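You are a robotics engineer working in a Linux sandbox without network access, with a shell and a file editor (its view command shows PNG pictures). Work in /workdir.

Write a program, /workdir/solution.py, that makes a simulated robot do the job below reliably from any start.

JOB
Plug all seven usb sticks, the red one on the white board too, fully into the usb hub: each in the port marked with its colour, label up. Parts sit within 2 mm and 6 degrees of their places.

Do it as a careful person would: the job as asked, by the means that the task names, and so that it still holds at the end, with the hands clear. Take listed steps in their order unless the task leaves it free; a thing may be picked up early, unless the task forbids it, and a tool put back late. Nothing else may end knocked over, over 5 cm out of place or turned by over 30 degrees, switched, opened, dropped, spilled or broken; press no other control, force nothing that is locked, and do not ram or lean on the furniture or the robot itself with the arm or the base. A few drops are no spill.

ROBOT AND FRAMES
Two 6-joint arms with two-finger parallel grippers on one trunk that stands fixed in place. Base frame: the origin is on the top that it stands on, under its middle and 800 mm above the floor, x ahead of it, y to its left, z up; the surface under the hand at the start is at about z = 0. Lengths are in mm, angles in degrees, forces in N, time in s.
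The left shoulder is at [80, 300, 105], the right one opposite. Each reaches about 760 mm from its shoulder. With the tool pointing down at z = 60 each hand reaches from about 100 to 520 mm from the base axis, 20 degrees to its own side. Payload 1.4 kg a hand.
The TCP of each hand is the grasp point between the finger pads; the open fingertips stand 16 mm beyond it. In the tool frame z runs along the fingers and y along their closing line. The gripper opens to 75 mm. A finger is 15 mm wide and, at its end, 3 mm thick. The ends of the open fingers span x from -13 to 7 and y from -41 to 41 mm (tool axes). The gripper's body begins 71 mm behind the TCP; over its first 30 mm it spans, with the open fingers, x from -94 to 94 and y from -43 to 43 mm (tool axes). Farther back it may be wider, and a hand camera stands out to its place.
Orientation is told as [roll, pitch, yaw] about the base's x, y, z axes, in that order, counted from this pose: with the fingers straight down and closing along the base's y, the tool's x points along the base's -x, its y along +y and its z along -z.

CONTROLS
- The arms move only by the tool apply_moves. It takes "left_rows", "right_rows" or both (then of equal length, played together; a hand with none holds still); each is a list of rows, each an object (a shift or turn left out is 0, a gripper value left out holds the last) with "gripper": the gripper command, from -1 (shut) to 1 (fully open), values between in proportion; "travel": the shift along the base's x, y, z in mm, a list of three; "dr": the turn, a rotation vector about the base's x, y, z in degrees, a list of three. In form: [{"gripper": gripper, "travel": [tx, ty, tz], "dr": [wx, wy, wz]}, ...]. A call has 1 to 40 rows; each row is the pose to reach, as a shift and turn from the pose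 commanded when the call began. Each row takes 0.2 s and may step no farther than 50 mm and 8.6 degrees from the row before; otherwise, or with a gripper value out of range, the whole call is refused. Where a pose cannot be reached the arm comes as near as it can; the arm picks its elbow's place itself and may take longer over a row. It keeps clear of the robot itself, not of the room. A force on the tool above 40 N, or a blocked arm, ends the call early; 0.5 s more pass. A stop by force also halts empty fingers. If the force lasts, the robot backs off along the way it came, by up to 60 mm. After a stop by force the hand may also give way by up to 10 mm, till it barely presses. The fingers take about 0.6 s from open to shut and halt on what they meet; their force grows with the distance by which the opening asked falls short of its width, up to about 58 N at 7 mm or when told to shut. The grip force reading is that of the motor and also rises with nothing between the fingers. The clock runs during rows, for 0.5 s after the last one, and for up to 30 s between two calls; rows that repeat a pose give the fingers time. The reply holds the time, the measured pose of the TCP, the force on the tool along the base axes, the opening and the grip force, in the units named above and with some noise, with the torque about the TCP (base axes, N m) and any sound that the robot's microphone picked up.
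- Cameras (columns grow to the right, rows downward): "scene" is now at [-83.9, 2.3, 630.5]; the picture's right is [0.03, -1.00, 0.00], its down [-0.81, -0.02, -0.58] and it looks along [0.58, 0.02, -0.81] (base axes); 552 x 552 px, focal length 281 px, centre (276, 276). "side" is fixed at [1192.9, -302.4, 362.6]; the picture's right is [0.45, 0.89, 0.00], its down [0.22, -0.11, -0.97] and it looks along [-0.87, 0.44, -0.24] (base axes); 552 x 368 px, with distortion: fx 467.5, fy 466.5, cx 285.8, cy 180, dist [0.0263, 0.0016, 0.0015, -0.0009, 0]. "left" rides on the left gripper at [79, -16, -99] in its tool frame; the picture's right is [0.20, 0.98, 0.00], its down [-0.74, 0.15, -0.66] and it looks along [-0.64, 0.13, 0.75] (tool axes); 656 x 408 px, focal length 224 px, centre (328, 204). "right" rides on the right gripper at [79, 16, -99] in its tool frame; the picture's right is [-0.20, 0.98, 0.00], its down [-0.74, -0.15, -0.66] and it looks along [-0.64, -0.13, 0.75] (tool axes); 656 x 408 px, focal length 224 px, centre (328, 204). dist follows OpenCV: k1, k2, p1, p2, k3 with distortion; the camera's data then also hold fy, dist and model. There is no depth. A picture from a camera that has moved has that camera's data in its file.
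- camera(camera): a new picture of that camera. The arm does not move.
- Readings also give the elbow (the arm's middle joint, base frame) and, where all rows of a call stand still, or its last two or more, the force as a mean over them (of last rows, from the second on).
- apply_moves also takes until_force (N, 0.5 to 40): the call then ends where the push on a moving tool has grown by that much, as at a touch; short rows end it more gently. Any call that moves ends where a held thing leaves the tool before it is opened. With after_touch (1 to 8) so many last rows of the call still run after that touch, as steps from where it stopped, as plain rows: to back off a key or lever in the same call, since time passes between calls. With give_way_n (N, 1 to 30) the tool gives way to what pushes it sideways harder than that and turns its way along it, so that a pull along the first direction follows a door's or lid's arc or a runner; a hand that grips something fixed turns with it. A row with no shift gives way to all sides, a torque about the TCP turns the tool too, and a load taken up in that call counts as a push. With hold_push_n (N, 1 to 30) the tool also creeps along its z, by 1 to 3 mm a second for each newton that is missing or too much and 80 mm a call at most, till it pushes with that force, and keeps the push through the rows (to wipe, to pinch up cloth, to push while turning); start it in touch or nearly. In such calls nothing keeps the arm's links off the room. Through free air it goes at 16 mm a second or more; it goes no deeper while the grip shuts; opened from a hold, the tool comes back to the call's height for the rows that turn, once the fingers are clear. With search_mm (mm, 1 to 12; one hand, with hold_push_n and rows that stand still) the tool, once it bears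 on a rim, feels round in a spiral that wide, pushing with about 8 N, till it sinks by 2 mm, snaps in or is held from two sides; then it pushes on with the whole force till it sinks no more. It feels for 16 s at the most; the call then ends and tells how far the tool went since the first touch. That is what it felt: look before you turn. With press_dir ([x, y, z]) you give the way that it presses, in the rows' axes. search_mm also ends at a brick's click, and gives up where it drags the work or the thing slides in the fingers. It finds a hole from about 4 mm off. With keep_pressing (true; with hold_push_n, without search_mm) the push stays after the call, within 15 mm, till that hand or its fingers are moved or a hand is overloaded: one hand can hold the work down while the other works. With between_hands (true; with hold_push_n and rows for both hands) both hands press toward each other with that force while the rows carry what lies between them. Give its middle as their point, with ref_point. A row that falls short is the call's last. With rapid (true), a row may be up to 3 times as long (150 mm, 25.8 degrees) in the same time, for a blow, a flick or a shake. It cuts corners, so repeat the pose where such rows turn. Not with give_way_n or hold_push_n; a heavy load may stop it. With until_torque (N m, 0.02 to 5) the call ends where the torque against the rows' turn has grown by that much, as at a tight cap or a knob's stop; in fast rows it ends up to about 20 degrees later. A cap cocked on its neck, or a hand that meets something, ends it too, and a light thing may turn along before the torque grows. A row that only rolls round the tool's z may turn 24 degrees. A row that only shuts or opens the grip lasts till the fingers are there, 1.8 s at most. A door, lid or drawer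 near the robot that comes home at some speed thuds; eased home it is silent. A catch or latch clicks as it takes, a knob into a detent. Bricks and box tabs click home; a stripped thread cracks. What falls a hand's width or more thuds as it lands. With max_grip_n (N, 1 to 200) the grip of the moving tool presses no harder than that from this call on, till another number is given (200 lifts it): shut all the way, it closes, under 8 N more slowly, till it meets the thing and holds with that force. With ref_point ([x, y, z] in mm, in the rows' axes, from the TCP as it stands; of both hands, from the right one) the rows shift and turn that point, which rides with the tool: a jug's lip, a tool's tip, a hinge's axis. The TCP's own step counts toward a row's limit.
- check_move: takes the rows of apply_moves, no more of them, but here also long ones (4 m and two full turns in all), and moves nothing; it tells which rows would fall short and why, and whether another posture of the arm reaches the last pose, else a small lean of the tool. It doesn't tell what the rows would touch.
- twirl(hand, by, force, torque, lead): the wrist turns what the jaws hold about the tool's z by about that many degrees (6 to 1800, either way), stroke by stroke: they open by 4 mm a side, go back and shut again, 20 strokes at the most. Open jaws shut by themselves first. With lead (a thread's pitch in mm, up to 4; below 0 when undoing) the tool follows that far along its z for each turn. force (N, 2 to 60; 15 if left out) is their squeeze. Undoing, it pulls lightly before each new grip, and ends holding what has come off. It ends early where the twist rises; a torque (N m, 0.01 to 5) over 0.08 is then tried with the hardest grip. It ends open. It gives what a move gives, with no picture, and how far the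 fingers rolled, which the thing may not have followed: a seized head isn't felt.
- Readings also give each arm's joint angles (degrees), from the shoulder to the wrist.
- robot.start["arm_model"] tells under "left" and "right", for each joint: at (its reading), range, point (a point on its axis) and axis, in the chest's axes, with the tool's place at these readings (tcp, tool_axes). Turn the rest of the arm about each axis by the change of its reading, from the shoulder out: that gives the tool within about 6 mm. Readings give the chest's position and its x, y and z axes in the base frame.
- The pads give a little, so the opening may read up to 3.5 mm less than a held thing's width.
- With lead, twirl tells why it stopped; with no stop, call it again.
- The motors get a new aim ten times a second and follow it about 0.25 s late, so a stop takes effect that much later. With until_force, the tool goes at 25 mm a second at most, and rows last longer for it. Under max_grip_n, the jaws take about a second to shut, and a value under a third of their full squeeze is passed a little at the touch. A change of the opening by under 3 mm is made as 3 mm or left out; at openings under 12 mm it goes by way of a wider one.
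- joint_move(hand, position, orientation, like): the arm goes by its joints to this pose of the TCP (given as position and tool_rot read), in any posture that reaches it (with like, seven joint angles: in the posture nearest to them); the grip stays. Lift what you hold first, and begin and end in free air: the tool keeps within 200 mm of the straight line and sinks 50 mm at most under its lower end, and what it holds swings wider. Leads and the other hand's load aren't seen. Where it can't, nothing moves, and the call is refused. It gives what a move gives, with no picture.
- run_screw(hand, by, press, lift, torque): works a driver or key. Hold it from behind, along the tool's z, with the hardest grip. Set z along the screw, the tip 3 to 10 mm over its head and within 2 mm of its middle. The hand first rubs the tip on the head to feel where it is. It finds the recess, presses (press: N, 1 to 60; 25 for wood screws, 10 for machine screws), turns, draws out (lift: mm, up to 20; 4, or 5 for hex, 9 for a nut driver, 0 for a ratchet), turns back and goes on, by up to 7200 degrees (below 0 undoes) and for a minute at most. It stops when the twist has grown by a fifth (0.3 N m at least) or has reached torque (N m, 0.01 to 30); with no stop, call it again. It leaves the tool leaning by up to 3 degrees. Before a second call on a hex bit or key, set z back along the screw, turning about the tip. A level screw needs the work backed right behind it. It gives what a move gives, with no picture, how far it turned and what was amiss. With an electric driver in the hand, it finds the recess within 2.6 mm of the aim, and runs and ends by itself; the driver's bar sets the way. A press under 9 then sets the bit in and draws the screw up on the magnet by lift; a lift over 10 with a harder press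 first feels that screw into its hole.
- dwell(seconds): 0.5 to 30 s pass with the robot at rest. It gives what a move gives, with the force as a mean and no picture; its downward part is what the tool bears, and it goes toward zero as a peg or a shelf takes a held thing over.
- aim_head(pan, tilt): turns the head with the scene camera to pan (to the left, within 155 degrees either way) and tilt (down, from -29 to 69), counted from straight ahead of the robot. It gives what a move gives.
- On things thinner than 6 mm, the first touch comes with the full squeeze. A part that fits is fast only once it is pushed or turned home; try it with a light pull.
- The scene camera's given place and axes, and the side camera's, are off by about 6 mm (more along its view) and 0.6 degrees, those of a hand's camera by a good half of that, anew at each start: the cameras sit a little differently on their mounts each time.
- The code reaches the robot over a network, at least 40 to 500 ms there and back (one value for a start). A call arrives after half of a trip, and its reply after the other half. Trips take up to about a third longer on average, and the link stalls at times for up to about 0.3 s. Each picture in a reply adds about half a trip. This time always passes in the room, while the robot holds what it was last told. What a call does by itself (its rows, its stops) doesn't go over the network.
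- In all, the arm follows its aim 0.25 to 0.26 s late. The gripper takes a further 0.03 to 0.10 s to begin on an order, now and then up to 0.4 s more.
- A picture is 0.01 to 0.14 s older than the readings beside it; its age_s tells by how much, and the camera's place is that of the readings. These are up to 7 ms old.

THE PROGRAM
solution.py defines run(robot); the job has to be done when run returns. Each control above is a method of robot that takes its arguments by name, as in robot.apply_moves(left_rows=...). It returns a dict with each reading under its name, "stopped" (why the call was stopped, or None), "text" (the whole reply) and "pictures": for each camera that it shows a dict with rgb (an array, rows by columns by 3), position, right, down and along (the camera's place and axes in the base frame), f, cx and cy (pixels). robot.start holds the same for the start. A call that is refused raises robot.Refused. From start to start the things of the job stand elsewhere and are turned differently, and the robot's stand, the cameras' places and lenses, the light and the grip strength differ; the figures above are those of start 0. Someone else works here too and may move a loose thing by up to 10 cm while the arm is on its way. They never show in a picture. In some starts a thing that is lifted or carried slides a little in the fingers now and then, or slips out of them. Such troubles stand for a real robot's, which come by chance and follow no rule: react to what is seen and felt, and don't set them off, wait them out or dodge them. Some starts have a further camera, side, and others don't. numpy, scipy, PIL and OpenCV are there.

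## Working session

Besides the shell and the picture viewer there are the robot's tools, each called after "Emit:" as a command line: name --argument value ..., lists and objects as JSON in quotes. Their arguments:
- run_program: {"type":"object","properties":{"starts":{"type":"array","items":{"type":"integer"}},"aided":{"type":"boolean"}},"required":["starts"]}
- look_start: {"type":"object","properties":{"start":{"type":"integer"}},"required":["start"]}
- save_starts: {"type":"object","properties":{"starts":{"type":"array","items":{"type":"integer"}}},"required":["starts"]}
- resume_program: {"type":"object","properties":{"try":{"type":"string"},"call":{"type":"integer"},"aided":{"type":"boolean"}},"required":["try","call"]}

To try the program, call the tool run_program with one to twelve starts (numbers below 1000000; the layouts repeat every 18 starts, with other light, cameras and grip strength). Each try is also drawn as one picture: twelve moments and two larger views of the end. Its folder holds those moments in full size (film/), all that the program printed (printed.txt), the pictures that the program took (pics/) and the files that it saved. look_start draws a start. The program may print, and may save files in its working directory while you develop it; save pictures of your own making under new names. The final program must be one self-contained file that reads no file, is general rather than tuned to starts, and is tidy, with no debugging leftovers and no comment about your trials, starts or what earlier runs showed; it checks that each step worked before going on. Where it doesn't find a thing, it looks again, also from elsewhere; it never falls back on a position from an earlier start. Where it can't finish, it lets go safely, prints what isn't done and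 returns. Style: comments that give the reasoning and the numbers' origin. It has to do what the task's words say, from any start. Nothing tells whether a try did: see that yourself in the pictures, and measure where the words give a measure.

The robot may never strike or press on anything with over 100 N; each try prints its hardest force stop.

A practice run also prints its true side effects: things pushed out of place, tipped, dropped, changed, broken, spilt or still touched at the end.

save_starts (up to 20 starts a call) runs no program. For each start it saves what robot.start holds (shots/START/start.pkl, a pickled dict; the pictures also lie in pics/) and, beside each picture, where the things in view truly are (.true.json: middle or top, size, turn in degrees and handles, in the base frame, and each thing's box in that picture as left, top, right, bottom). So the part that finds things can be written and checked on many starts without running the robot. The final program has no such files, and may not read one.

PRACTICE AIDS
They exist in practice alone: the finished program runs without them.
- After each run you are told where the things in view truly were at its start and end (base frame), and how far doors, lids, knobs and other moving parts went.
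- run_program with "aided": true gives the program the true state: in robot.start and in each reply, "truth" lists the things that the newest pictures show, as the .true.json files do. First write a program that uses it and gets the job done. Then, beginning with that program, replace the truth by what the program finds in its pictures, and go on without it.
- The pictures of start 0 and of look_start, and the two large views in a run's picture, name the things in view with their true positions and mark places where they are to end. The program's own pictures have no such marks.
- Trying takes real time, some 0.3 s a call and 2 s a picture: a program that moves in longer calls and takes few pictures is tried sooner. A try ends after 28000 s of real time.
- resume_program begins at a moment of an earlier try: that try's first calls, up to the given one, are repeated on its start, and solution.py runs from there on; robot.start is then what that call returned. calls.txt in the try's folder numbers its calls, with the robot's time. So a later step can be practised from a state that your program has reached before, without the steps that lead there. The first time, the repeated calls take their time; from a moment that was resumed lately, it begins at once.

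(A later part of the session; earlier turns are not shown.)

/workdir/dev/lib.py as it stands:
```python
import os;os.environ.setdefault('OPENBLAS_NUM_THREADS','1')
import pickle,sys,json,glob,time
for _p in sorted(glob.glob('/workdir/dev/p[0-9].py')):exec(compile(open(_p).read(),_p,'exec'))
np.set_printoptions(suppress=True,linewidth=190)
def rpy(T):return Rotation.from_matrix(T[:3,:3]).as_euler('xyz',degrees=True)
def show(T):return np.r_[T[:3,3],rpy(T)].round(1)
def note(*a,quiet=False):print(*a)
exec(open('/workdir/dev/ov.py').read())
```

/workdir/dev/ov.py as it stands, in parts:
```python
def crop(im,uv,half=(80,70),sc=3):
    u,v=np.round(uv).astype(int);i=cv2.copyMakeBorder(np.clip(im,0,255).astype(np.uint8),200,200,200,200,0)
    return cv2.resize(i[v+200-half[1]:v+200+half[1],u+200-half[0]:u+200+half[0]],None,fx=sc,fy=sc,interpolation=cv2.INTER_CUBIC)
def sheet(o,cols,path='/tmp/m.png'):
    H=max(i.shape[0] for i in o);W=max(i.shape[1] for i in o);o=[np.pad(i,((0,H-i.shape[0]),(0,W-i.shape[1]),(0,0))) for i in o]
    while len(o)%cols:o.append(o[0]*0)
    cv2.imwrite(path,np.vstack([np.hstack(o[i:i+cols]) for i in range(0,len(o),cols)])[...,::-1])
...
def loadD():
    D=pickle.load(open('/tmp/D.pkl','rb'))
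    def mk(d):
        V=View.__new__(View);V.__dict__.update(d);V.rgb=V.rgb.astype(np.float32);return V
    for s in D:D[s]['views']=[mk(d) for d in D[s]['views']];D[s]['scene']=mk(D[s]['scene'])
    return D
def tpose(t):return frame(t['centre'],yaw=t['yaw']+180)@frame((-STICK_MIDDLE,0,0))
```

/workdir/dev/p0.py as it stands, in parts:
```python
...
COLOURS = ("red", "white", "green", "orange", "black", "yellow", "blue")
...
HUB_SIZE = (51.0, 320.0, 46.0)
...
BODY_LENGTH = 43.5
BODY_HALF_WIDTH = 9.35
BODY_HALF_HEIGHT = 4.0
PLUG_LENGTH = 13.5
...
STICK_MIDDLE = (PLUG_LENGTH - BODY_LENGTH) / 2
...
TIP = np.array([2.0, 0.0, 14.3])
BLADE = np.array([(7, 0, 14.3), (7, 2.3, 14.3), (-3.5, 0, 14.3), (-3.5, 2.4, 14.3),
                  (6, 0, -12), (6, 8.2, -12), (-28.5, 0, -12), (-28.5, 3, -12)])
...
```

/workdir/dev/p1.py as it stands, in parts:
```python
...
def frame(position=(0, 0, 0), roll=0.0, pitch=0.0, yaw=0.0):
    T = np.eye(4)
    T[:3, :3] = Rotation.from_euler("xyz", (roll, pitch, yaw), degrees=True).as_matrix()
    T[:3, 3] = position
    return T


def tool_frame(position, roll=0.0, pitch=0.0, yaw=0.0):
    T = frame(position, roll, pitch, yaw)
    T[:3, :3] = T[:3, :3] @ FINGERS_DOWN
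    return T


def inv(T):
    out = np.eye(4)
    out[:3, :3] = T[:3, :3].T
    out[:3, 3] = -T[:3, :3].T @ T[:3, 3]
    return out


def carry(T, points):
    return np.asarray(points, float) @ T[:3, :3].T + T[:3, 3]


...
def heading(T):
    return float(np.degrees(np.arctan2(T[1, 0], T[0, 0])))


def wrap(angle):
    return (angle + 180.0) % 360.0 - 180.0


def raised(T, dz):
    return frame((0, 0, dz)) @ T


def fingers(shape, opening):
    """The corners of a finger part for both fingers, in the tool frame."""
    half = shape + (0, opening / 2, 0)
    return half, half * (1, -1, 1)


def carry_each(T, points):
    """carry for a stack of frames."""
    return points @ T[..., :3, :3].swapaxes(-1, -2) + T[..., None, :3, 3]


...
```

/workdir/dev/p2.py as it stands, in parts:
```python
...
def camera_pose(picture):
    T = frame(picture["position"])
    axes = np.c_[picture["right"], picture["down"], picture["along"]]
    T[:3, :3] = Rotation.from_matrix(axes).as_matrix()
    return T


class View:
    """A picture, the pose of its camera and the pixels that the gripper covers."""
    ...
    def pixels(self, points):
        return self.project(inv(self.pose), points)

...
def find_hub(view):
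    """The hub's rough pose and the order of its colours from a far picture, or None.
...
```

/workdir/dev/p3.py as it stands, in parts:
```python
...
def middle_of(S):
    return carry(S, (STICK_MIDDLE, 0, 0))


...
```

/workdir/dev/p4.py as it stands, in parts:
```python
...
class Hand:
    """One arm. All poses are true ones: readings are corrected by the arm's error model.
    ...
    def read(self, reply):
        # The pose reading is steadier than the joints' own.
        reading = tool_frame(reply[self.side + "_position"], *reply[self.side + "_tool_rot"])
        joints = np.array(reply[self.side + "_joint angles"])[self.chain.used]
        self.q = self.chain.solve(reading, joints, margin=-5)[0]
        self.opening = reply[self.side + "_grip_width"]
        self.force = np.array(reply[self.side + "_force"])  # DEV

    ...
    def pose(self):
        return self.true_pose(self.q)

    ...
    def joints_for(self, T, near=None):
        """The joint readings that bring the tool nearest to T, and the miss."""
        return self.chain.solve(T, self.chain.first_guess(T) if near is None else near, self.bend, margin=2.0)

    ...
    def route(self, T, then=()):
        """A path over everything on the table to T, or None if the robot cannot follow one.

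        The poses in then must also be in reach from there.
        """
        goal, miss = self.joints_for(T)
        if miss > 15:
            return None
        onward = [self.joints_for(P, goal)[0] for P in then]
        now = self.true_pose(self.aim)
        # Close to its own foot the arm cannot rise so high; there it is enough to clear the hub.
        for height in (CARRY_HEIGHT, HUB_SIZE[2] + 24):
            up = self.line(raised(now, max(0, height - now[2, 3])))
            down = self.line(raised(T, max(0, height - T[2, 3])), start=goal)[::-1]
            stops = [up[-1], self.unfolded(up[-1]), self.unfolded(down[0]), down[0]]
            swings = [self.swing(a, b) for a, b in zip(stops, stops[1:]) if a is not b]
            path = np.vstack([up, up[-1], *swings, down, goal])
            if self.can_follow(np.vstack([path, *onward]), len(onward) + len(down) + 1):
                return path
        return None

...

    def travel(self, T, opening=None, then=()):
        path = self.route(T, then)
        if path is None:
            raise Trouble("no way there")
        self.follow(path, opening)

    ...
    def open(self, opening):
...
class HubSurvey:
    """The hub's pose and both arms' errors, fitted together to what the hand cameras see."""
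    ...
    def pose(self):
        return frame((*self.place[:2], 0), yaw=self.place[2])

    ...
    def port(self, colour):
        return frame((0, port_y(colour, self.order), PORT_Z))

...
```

View /workdir/runs/015_start0/film.png

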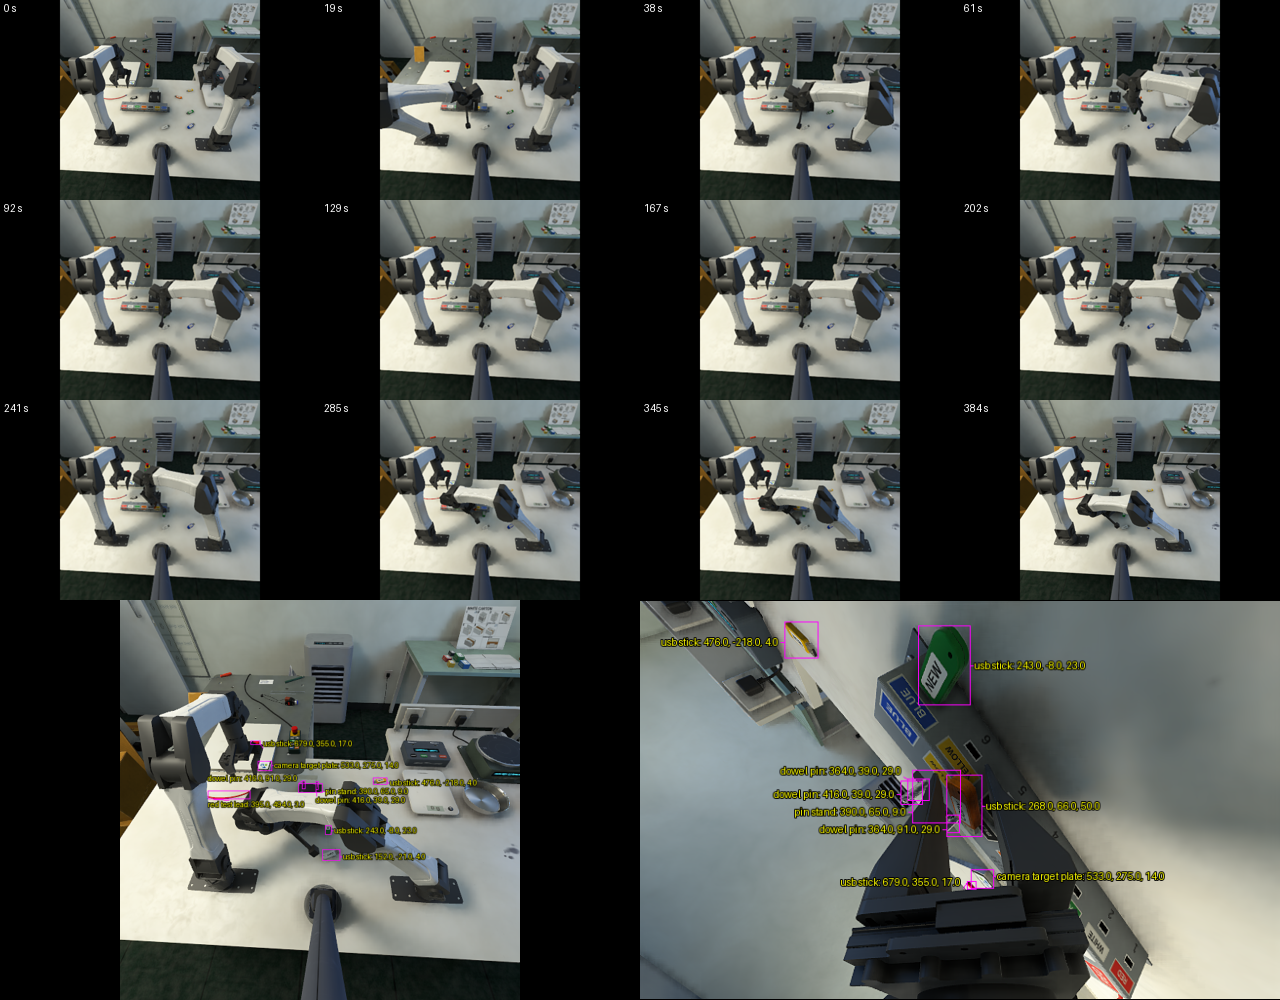

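```bash
cd /workdir && cat > /tmp/a.py <<'E'
exec(open('/workdir/dev/lib.py').read())
o=[]
for s in (0,3,5,9,12,15):
    d=pickle.load(open(f'/workdir/shots/{s}/start.pkl','rb'));p=d['pictures']['side'];V=View(p,camera_pose(p))
    for side in('left','right'):
        T=tool_frame(d[side+'_position'],*d[side+'_tool_rot']);uv=V.pixels(carry(T,(-20,0,-50)))
        if 0<uv[0]<552 and 0<uv[1]<368:o.append(crop(np.clip(V.rgb,0,255)**.6*9.2,uv,(60,55),3))
sheet(o[:12],4)
E
python3 /tmp/a.py
```

```text
(no output)
```

View /tmp/m.png

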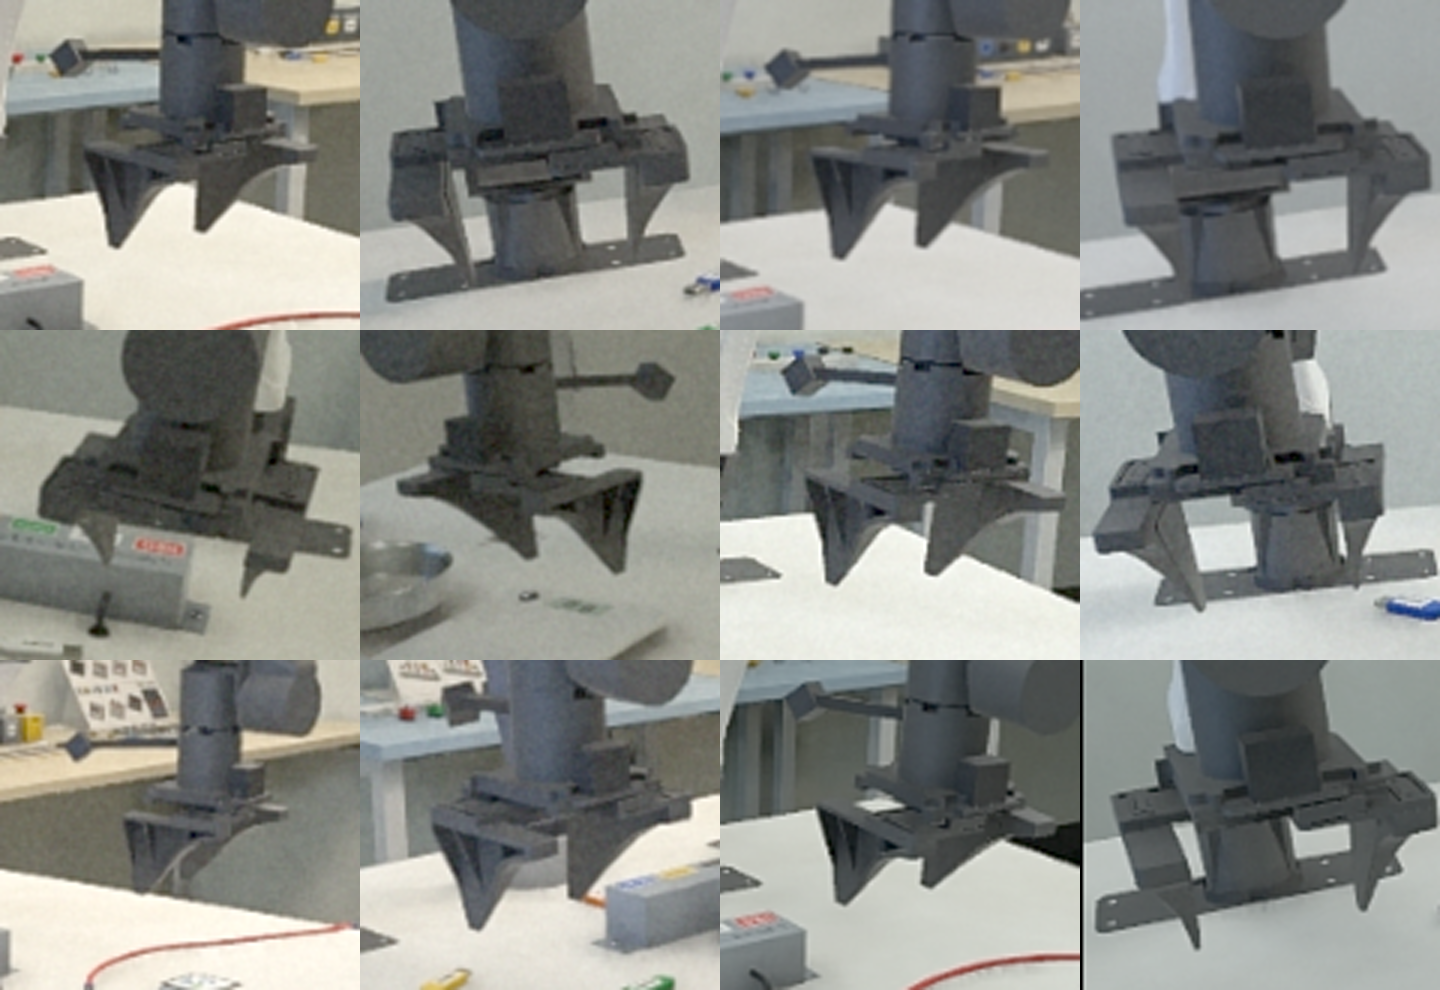

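```bash
cd /workdir && cat > dev/p5.py <<'E'


# ---------------------------------------------------------------------------- planning

ON_HUB = HUB_SIZE[2] + 4.25  # height of the middle of a stick that lies on the hub
PORT = "port"


def hand_points(opening):
    """Points along the edges of both fingers, up to their roots, and on the camera."""
    roots = np.array([(10, 0, -55), (10, 23, -55), (-50, 0, -38), (-50, 12, -38)])
    fronts = np.array([(-92, 0, -47), (-92, 23, -47)])
    edges = [np.linspace(a, b, 8).reshape(-1, 3) for a, b in ((BLADE[:4], BLADE[4:]), (BLADE[4:], roots), (roots[2:], fronts))]
    return np.vstack([*fingers(np.vstack(edges), opening), (94, -25, -85), (94, 25, -85)])


def clearance(tools, opening, boxes):
    """How far the hand keeps from some boxes (frame, half sizes), for a stack of tool poses."""
    least = np.full(tools.shape[:-2], np.inf)
    for T, half in boxes:
        beyond = np.abs(carry_each(inv(T) @ tools, hand_points(opening))) - half
        distance = np.linalg.norm(np.maximum(beyond, 0), axis=-1) + np.minimum(beyond.max(-1), 0)
        least = np.minimum(least, distance.min(-1))
    return least


def stick_box(S):
    return S @ frame((STICK_MIDDLE, 0, 0)), ((BODY_LENGTH + PLUG_LENGTH) / 2, BODY_HALF_WIDTH, BODY_HALF_HEIGHT)


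class Grip:
    """A way to hold a stick; pose is the tool's pose in the stick's frame.

    At turn 0 the fingers' wedges point toward the plug, at 180 toward the tail, and at 90 either
    way the fingers close on the stick's ends. A rolled grip pinches two opposite long edges of
    the body, which friction holds up to about 45 degrees. It lets the wrist stand aside where
    a port lies close in front of the arm's foot.
    """

    def __init__(self, turn, pitch, roll=0):
        self.roll, self.endwise = roll, abs(turn) == 90
        self.opening, self.release = (75, 70) if self.endwise else (30, 27) if roll else (40, 28)
        self.widths = (50, 60) if self.endwise else (16, 23)
        # At turn 0 the hold is just so far back that the wedges stay off the hub's upper edge.
        x = STICK_MIDDLE if self.endwise else -17 if turn else np.clip(-34 - pitch / 2 - abs(roll) / 5, -37, -31)
        depth = 2 + 0.15 * abs(roll) if roll else BODY_HALF_HEIGHT
        tool = tool_frame((0, 0, 0), 0, pitch, turn)
        pad = carry(tool, TIP - (pitch / 10, 0, 0))
        tool[:3, 3] = x - pad[0], -pad[1], -depth - carry(tool, BLADE)[:, 2].min()
        self.pose = frame(roll=roll) @ tool
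        self.cost = abs(pitch + 8) / 80 + abs(roll) / 40 + 0.6 * self.endwise
        self.name = (turn, pitch, roll)  # DEV


GRIPS = ([Grip(turn, pitch) for turn in (0, 180, 90, -90) for pitch in (18, 6, -8, -18, -28, -36, -42)]
         + [Grip(0, pitch, side * roll) for side in (1, -1) for roll in (16, 24, 31, 37, 42, 46) for pitch in (-14, -7, 0, 6)])


class Planner:
    """Finds the cheapest series of carries that takes a stick to its port.

    No one grip serves for every stick, and neither arm reaches everywhere, so a stick may be
    put down on the hub's top, a place known to be clear, and taken again another way. Costs
    count in carries; a row of them holds one for each hand and grip.
    """

    def __init__(self, hub):
        self.hub = hub
        self.ways = [(hand, grip) for hand in hub.hands for grip in GRIPS]
        self.doubts, self.reachable = {}, set()
        rolls = np.sign([grip.roll for _, grip in self.ways])
        ys = np.arange(-135, 136, 30)
        # The stick's weight acts about 19 mm behind its front face.
        flat = [frame((HUB_SIZE[0] / 2, y, ON_HUB), yaw=yaw) @ frame((19, 0, 0)) for y in ys for yaw in range(0, 360, 30)]
        # For a rolled grip the tail lies aslant over the front edge, so that one finger can pass below it.
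        edge = [(frame((0, y + 10 * side, ON_HUB), yaw=-45 * side) @ frame((27, 0, 0)), side) for y in ys for side in (1, -1)]
        self.places = hub.pose @ np.array(flat + [S for S, _ in edge])
        self.costs = self.reach_costs(self.places)
        self.costs[:, rolls == 0] += self.room_costs(self.places, [], 5)[:, rolls == 0]
        self.costs[len(flat):] += 0.15
        sides = np.array([0] * len(flat) + [side for _, side in edge])
        self.costs[(rolls != 0) & (rolls != sides[:, None])] = np.inf

    def reach_costs(self, sticks):
        """Rows of costs for being near the limits of an arm."""
        tools, rows = sticks[:, None] @ np.array([grip.pose for grip in GRIPS]), []
        for hand in self.hub.hands:
            q, miss = hand.joints_for(tools)
            slack = np.minimum(q - hand.chain.low, hand.chain.high - q)
            camera = (tools @ hand.mount)[..., :2, 3]
            cost = (np.maximum(0, 1 - slack / 12) ** 2).sum(-1) + [grip.cost for grip in GRIPS]
            # The camera must keep about 100 mm from the arm's foot and 60 from the trunk.
            for centre, room in ((hand.chain.foot, 135), ((0, 0), 95)):
                cost += np.maximum(0, room - np.linalg.norm(camera - centre, axis=-1)) / 60
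            cost += np.maximum(0, -hand.outward * tools[..., 1, 3]) / 250
            rows.append(np.where(miss < 0.5, cost, np.inf))
        return np.hstack(rows)

    def room_costs(self, sticks, others, lift, ported=False):
        """Rows of costs for coming near the table, the hub and other sticks.

        Fingertips are meant to touch what the stick lies on, so the hand counts as lifted a little.
        """
        boxes = [(frame((0, 0, -100)), (2000, 2000, 100)), *map(stick_box, others),
                 (self.hub.pose @ frame((HUB_SIZE[0] / 2, 0, 0)), (HUB_SIZE[0] / 2, HUB_SIZE[1] / 2, HUB_SIZE[2]))]
        room = np.stack([clearance(raised(sticks @ grip.pose, lift), grip.release if ported else grip.opening, boxes)
                         for grip in GRIPS], -1)
        return np.tile(np.where(room > 0, np.maximum(0, 1 - room / 4.5) * 0.7, np.inf), 2)

    def source(self, S, others):
        """The name of the place where a stick lies, and its row of costs."""
        for k, place in enumerate(self.places):
            if np.linalg.norm(middle_of(place) - middle_of(S)) < 6 and abs(wrap(heading(place) - heading(S))) < 8:
                return k, self.costs[k]
        row = (self.reach_costs(S[None]) + self.room_costs(S[None], others, 5))[0]
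        # Wide open fingers may meet something unknown; rolled ones would meet what the stick lies on.
        row += [np.inf if grip.roll else 2.0 * grip.endwise for _, grip in self.ways]
        return tuple(np.round(np.r_[middle_of(S)[:2] / 15, heading(S) / 15])), row

    def doubt(self, place, hand, grip, cost=1.5):
        """Makes a way of holding less likely to be chosen again at a place."""
        self.doubts.setdefault(place, np.zeros(len(self.ways)))[self.ways.index((hand, grip))] += cost

    def plan(self, S, colour, others, ready=None):
        """The first carry as (hand, grip, place, pose there), or None if there is no way.

        The places are named as in source, and a port by its colour. The carry ready, for
        which a hand is already over the stick, is preferred.
        """
        seat = self.hub.pose @ self.hub.port(colour)
        start, first = self.source(S, others)
        names, poses = [*range(len(self.places)), start, colour], [*self.places, S, seat]
        rows = np.vstack([self.costs, first, self.reach_costs(seat[None]) + self.room_costs(seat[None], others, 0, True)])
        rows[-1, [grip.endwise or grip.pose[0, 0] > 0 for _, grip in self.ways]] = np.inf
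        rows[-2] -= [0.4 * (way == ready) for way in self.ways]
        while True:
            carries = self.cheapest(rows + [self.doubts.get(name, np.zeros(len(self.ways))) for name in names])
            if carries is None:
                return None
            # The robot's own check has the last word; the port is the likeliest to fail it.
            stops = [(node, way) for way, *nodes in carries for node in nodes][::-1]
            for node, way in stops:
                if (names[node], way) not in self.reachable:
                    if not self.in_reach(*self.ways[way], poses[node], names[node] == colour):
                        note("   blocked", names[node], self.ways[way][0].side, self.ways[way][1].name, quiet=True)  # DEV
                        self.doubt(names[node], *self.ways[way], np.inf)
                        break
                    self.reachable.add((names[node], way))
            else:
                note("  plan", [(self.ways[w][0].side, self.ways[w][1].name, names[b] if b == len(names) - 1 else show(inv(self.hub.pose) @ poses[b])[[1, 5]].round().tolist()) for w, a, b in carries], quiet=True)  # DEV
                way, _, end = carries[0]
                return (*self.ways[way], names[end], poses[end])

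    @staticmethod
    def cheapest(rows):
        """The carries (way, from, to) that lead from the last row but one to the last, five at most."""
        total, steps = np.full(len(rows), np.inf), []
        total[-2] = 0
        for _ in range(5):
            taken = total[:, None] + rows + 1
            brought = taken.min(0) + rows
            total = brought.min(1)
            steps.append((taken.argmin(0), brought.argmin(1), total[-1]))
            total[-2:] = np.inf
        count = int(np.argmin([cost for _, _, cost in steps]))
        if not np.isfinite(steps[count][2]):
            return None
        carries, end = [], len(rows) - 1
        for origins, ways, _ in steps[count::-1]:
            carries.insert(0, (ways[end], origins[ways[end]], end))
            end = carries[0][1]
        return carries

    @staticmethod
    def in_reach(hand, grip, S, ported):
        """Whether the robot gets there, with some play to all sides."""
        back = -PLUG_LENGTH - 8 if ported else 0
        tools = S @ np.array([frame((back + x, y, 0)) for x, y in ((-4, 0), (0, 5), (0, -5), (4 - back, 0))]) @ grip.pose
        return hand.route(tools[0], hand.joints_for(tools)[0]) is not None
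E
python3 - <<'E'
s=open('/workdir/dev/p4.py').read()
s=s.replace("""        The poses in then must also be in reach from there.
""","""        The path then must also be in reach from there.
""").replace("""        onward = [self.joints_for(P, goal)[0] for P in then]
""","").replace("np.vstack([path, *onward]), len(onward) + len(down) + 1","np.vstack([path, *then]), len(then) + len(down) + 1")
s=s.replace("""    def travel(self, T, opening=None, then=()):
        path = self.route(T, then)""","""    def travel(self, T, opening=None):
        path = self.route(T)""")
open('/workdir/dev/p4.py','w').write(s)
E
cat > /tmp/t5.py <<'E'
exec(open('/workdir/dev/lib.py').read())
class Fake:
    def __init__(s,st):s.start=st
    def check_move(s,**k):return {'text':'ok'}
def truth(s):
    seen={}
    for f in sorted(glob.glob(f'/workdir/shots/{s}/pics/*.true.json')):
        d=json.load(open(f));items=d if isinstance(d,list) else d.get('things',d)
        for t in items:
            if 'usb' in t['name']:seen[tuple(t['centre'])]=t
    return list(seen.values())
def fake_reach(hand,grip,S,ported):
    T=S@frame((-25 if ported else 0,0,0))@grip.pose;c=(T@hand.mount)[:2,3]
    return np.linalg.norm(c-hand.chain.foot)>85 and np.linalg.norm(c)>60
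if __name__=='__main__':
  for s in map(int,sys.argv[1:]):
    st=pickle.load(open(f'/workdir/shots/{s}/start.pkl','rb'));rb=Fake(st);hands=[Hand(rb,x) for x in('left','right')]
    p=st['pictures']['scene'];hub=HubSurvey(hands,*find_hub(View(p,camera_pose(p))))
    t0=time.time();P=Planner(hub);P.in_reach=fake_reach;print(s,hub.place.round(),round(time.time()-t0,1),np.isfinite(P.costs).mean().round(2))
    others=[]
    for c,t in zip(COLOURS,truth(s)):
        P.plan(tpose(t),c,others) or print('NONE',c);others.append(hub.pose@hub.port(c))
    print(time.time()-t0)
E
python3 /tmp/t5.py 0 1 5 11 4 | grep -v blocked
```

```text
0 [262. 128.   0.] 3.4 0.22
  plan [('left', (-90, -42, 0), [-105.0, 0.0]), ('left', (0, 6, 0), 'red')]
  plan [('left', (0, -8, 0), 'white')]
  plan [('right', (0, -18, 0), 'green')]
  plan [('right', (0, -8, 0), 'orange')]
  plan [('left', (180, -8, 0), [-96.0, 30.0]), ('left', (0, -8, 0), 'black')]
  plan [('right', (0, -8, 0), 'yellow')]
  plan [('right', (0, -8, 0), 'blue')]
4.271648168563843
1 [208. 186.   1.] 3.7 0.2
  plan [('left', (-90, -28, 0), [-126.0, 45.0]), ('left', (0, 0, -46), 'red')]
  plan [('left', (0, -8, 0), [-144.0, -45.0]), ('left', (0, -14, 31), 'white')]
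  plan [('left', (0, -8, 0), 'green')]
  plan [('left', (0, -8, 0), 'orange')]
  plan [('right', (0, -8, 0), 'black')]
  plan [('left', (0, -8, 0), 'yellow')]
  plan [('right', (180, -8, 0), [-154.0, -90.0]), ('left', (0, -8, 0), 'blue')]
4.547934532165527
5 [210. 144.   1.] 3.6 0.22
  plan [('left', (-90, -28, 0), [-144.0, -45.0]), ('right', (0, -7, 24), 'red')]
  plan [('left', (180, -8, 0), [-126.0, 30.0]), ('left', (0, -28, 0), 'white')]
  plan [('right', (180, -8, 0), [-154.0, -90.0]), ('left', (0, -8, 0), 'green')]
  plan [('right', (0, -8, 0), 'orange')]
  plan [('left', (0, -8, 0), 'black')]
  plan [('right', (0, -8, 0), 'yellow')]
  plan [('right', (0, -8, 0), 'blue')]
4.464120626449585
11 [170.  64.   1.] 3.0 0.24
  plan [('left', (0, 6, 0), 'red')]
  plan [('left', (0, -8, 0), 'white')]
  plan [('left', (0, -28, 0), 'green')]
  plan [('right', (180, -8, 0), [-126.0, 150.0]), ('right', (0, -8, 0), 'orange')]
  plan [('left', (180, -8, 0), [-66.0, 45.0]), ('right', (0, -7, -16), 'black')]
  plan [('right', (180, -8, 0), [-92.0, -120.0]), ('left', (0, 6, 0), 'yellow')]
  plan [('right', (0, -8, 0), 'blue')]
3.80007004737854
4 [204.  40.   0.] 3.1 0.25
  plan [('left', (-90, -28, 0), [-15.0, 0.0]), ('left', (0, -8, 0), 'red')]
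  plan [('right', (0, -8, 0), 'white')]
  plan [('right', (0, -8, 0), 'green')]
  plan [('right', (0, -8, 0), 'orange')]
  plan [('right', (0, 6, 0), 'black')]
  plan [('right', (0, 18, 0), [-135.0, 0.0]), ('right', (0, -8, 0), 'yellow')]
  plan [('right', (0, -8, 0), 'blue')]
3.9239447116851807
```

```bash
cd /workdir && cat > /tmp/t6.py <<'E'
exec(open('/workdir/dev/lib.py').read())
D=loadD()
for s in list(D)[:1]:
    print(s,D[s].keys(),[k for k in D[s]['views'][0].__dict__],[V.tag for V in D[s]['views']])
    print({k:v for k,v in D[s].items() if k not in('views','scene')})
E
python3 /tmp/t6.py | cut -c1-2500; ls /tmp/*.py
```

```text
20 dict_keys(['views', 'hub', 'truth', 'scene']) ['rgb', 'f', 'centre', 'pose', 'hidden', 'tool', 'opening', 'cam', 'q', 'side', 'tag', 'truth'] ['survey', 'survey', 'survey', 'survey', 'survey', 'survey', 'survey', 'survey', 'hover0', 'hover0', 'hover1', 'hover1', 'hover2', 'hover2', 'hover3', 'hover3', 'hover4', 'hover4', 'hover5', 'hover5', 'hover6', 'hover6']
{'hub': array([[  0.99968954,   0.02491648,   0.        , 212.6905617 ],
       [ -0.02491648,   0.99968954,  -0.        , 174.97207145],
       [ -0.        ,   0.        ,   1.        ,   0.        ],
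       [  0.        ,   0.        ,   0.        ,   1.        ]]), 'truth': [{'name': 'usb stick', 'centre': [621.0, 393.0, 17.0], 'size': [57.0, 20.0, 9.0], 'yaw': -89.0, 'tilt': 0, 'foot_top_z': [13.0, 21.0]}, {'name': 'usb stick', 'centre': [317.0, 23.0, 4.0], 'size': [57.0, 20.0, 9.0], 'yaw': -10.0, 'tilt': 0, 'foot_top_z': [0.0, 9.0]}, {'name': 'usb stick', 'centre': [81.0, -123.0, 4.0], 'size': [57.0, 20.0, 9.0], 'yaw': 73.0, 'tilt': 0, 'foot_top_z': [0.0, 9.0]}, {'name': 'usb stick', 'centre': [159.0, -11.0, 4.0], 'size': [57.0, 20.0, 9.0], 'yaw': 115.0, 'tilt': 0, 'foot_top_z': [0.0, 9.0]}, {'name': 'usb stick', 'centre': [137.0, -240.0, 4.0], 'size': [57.0, 20.0, 9.0], 'yaw': 170.0, 'tilt': 0, 'foot_top_z': [0.0, 9.0]}, {'name': 'usb stick', 'centre': [420.0, -91.0, 4.0], 'size': [57.0, 20.0, 9.0], 'yaw': 120.0, 'tilt': 0, 'foot_top_z': [0.0, 9.0]}, {'name': 'usb stick', 'centre': [424.0, 24.0, 4.0], 'size': [57.0, 20.0, 9.0], 'yaw': -175.0, 'tilt': 0, 'foot_top_z': [0.0, 9.0]}]}
/tmp/a.py
/tmp/a1.py
/tmp/a2.py
/tmp/a3.py
/tmp/a4.py
/tmp/a5.py
/tmp/b1.py
/tmp/b2.py
/tmp/b3.py
/tmp/b4.py
/tmp/b5.py
/tmp/c1.py
/tmp/c2.py
/tmp/c3.py
/tmp/c4.py
/tmp/c5.py
/tmp/c6.py
/tmp/c7.py
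/tmp/c8.py
/tmp/d1.py
/tmp/t1.py
/tmp/t2.py
/tmp/t3.py
/tmp/t4.py
/tmp/t5.py
/tmp/t6.py
/tmp/z.py
```

```bash
cd /workdir && df -h . | tail -1; du -sh runs; ls runs/016_start20/pics | head -12; head -12 runs/016_start20/calls.txt | cut -c1-200; python3 - <<'E'
import pickle,cv2,numpy as np,glob
L=pickle.load(open('/workdir/runs/016_start20/log.pkl','rb'))
for i,(n,k,o) in enumerate(L[:8]):print(i,n,list(o.get('pictures',{})),[k for k in o if k not in('pictures',)][:6])
o=[x for x in L if x[0].startswith('camera')][0][2];p=list(o['pictures'].values())[0];print({k:v for k,v in p.items() if k!='rgb'})
print(L[1][2]['text'])
f=sorted(glob.glob('/workdir/runs/016_start20/pics/*left*g'))[:3];print(f)
for g in f:print(np.abs(cv2.imread(g)[...,::-1].astype(int)-p['rgb']).max())
E
```

```text
/dev/vda        252G  2.7G   79G   4% /
705M	runs
000_left.json
000_left.png
000_right.json
000_right.png
000_scene.json
000_scene.png
000_side.json
000_side.png
002_left.json
002_left.png
005_left.json
005_left.png
1 3.9 s apply_moves
2 4.2 s camera
3 7.0 s apply_moves
4 7.4 s camera
5 11.2 s apply_moves
6 11.6 s camera
7 14.9 s apply_moves
8 15.2 s camera
9 18.0 s apply_moves
10 18.3 s camera
11 20.9 s apply_moves
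12 21.3 s camera
0 start ['scene', 'right', 'left', 'side'] ['stopped', 'text', 't', 'left_position', 'left_tool_rot', 'left_force']
1 apply_moves:cal [] ['stopped', 'text', 't', 'left_position', 'left_tool_rot', 'left_force']
2 camera:cal ['left'] ['stopped', 'text', 'taken', 'truth']
3 apply_moves:cal [] ['stopped', 'text', 't', 'left_position', 'left_tool_rot', 'left_force']
4 camera:cal ['left'] ['stopped', 'text', 'taken', 'truth']
5 apply_moves:cal [] ['stopped', 'text', 't', 'left_position', 'left_tool_rot', 'left_force']
6 camera:cal ['left'] ['stopped', 'text', 'taken', 'truth']
7 apply_moves:cal [] ['stopped', 'text', 't', 'left_position', 'left_tool_rot', 'left_force']
{'position': array([ 92.4,  70.4, 203. ]), 'right': array([-0.201 ,  0.9769, -0.0724]), 'down': array([0.5992, 0.1812, 0.7797]), 'along': array([ 0.7749,  0.1134, -0.6218]), 'f': 224.2, 'cx': 328.0, 'cy': 204.0, 'age_s': 0.032}
t: 3.9
left_position: [188.4, 82.8, 118.1]
left_tool_rot: [-1.9, -11.0, 0.4]
left_force: [2.5, -2.5, 0.8]
left_moment: [-0.05, 0.02, -0.02]
left_grip_width: 74.9
left_grasp_force: 0.0
left_joint angles: [56.5, -6.2, 0.0, 111.0, 67.6, 98.1, 56.2]
left_elbow: [55.0, 307.1, 367.0]
right_position: [398.5, -296.5, 117.0]
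right_tool_rot: [0.3, 1.7, -0.1]
right_force: [0.5, 0.1, 0.4]
right_moment: [0.04, -0.02, 0.01]
right_grip_width: 74.9
right_grasp_force: 0.2
right_joint angles: [0.4, 26.5, 0.0, 73.9, 81.3, 89.7, 0.5]
right_elbow: [198.1, -298.9, 340.9]
left joints allow a turn about the tool's z of: [190.0, -60.0]
chest position: [0.0, -0.3, 105.0]
chest axes: [[1.0, 0.0, 0.0], [0.0, 1.0, 0.0], [0.0, 0.0, 1.0]]
head pan, tilt: [-0.5, 64.2]
['/workdir/runs/016_start20/pics/000_left.png', '/workdir/runs/016_start20/pics/002_left.png', '/workdir/runs/016_start20/pics/005_left.png']
225
0
235
```

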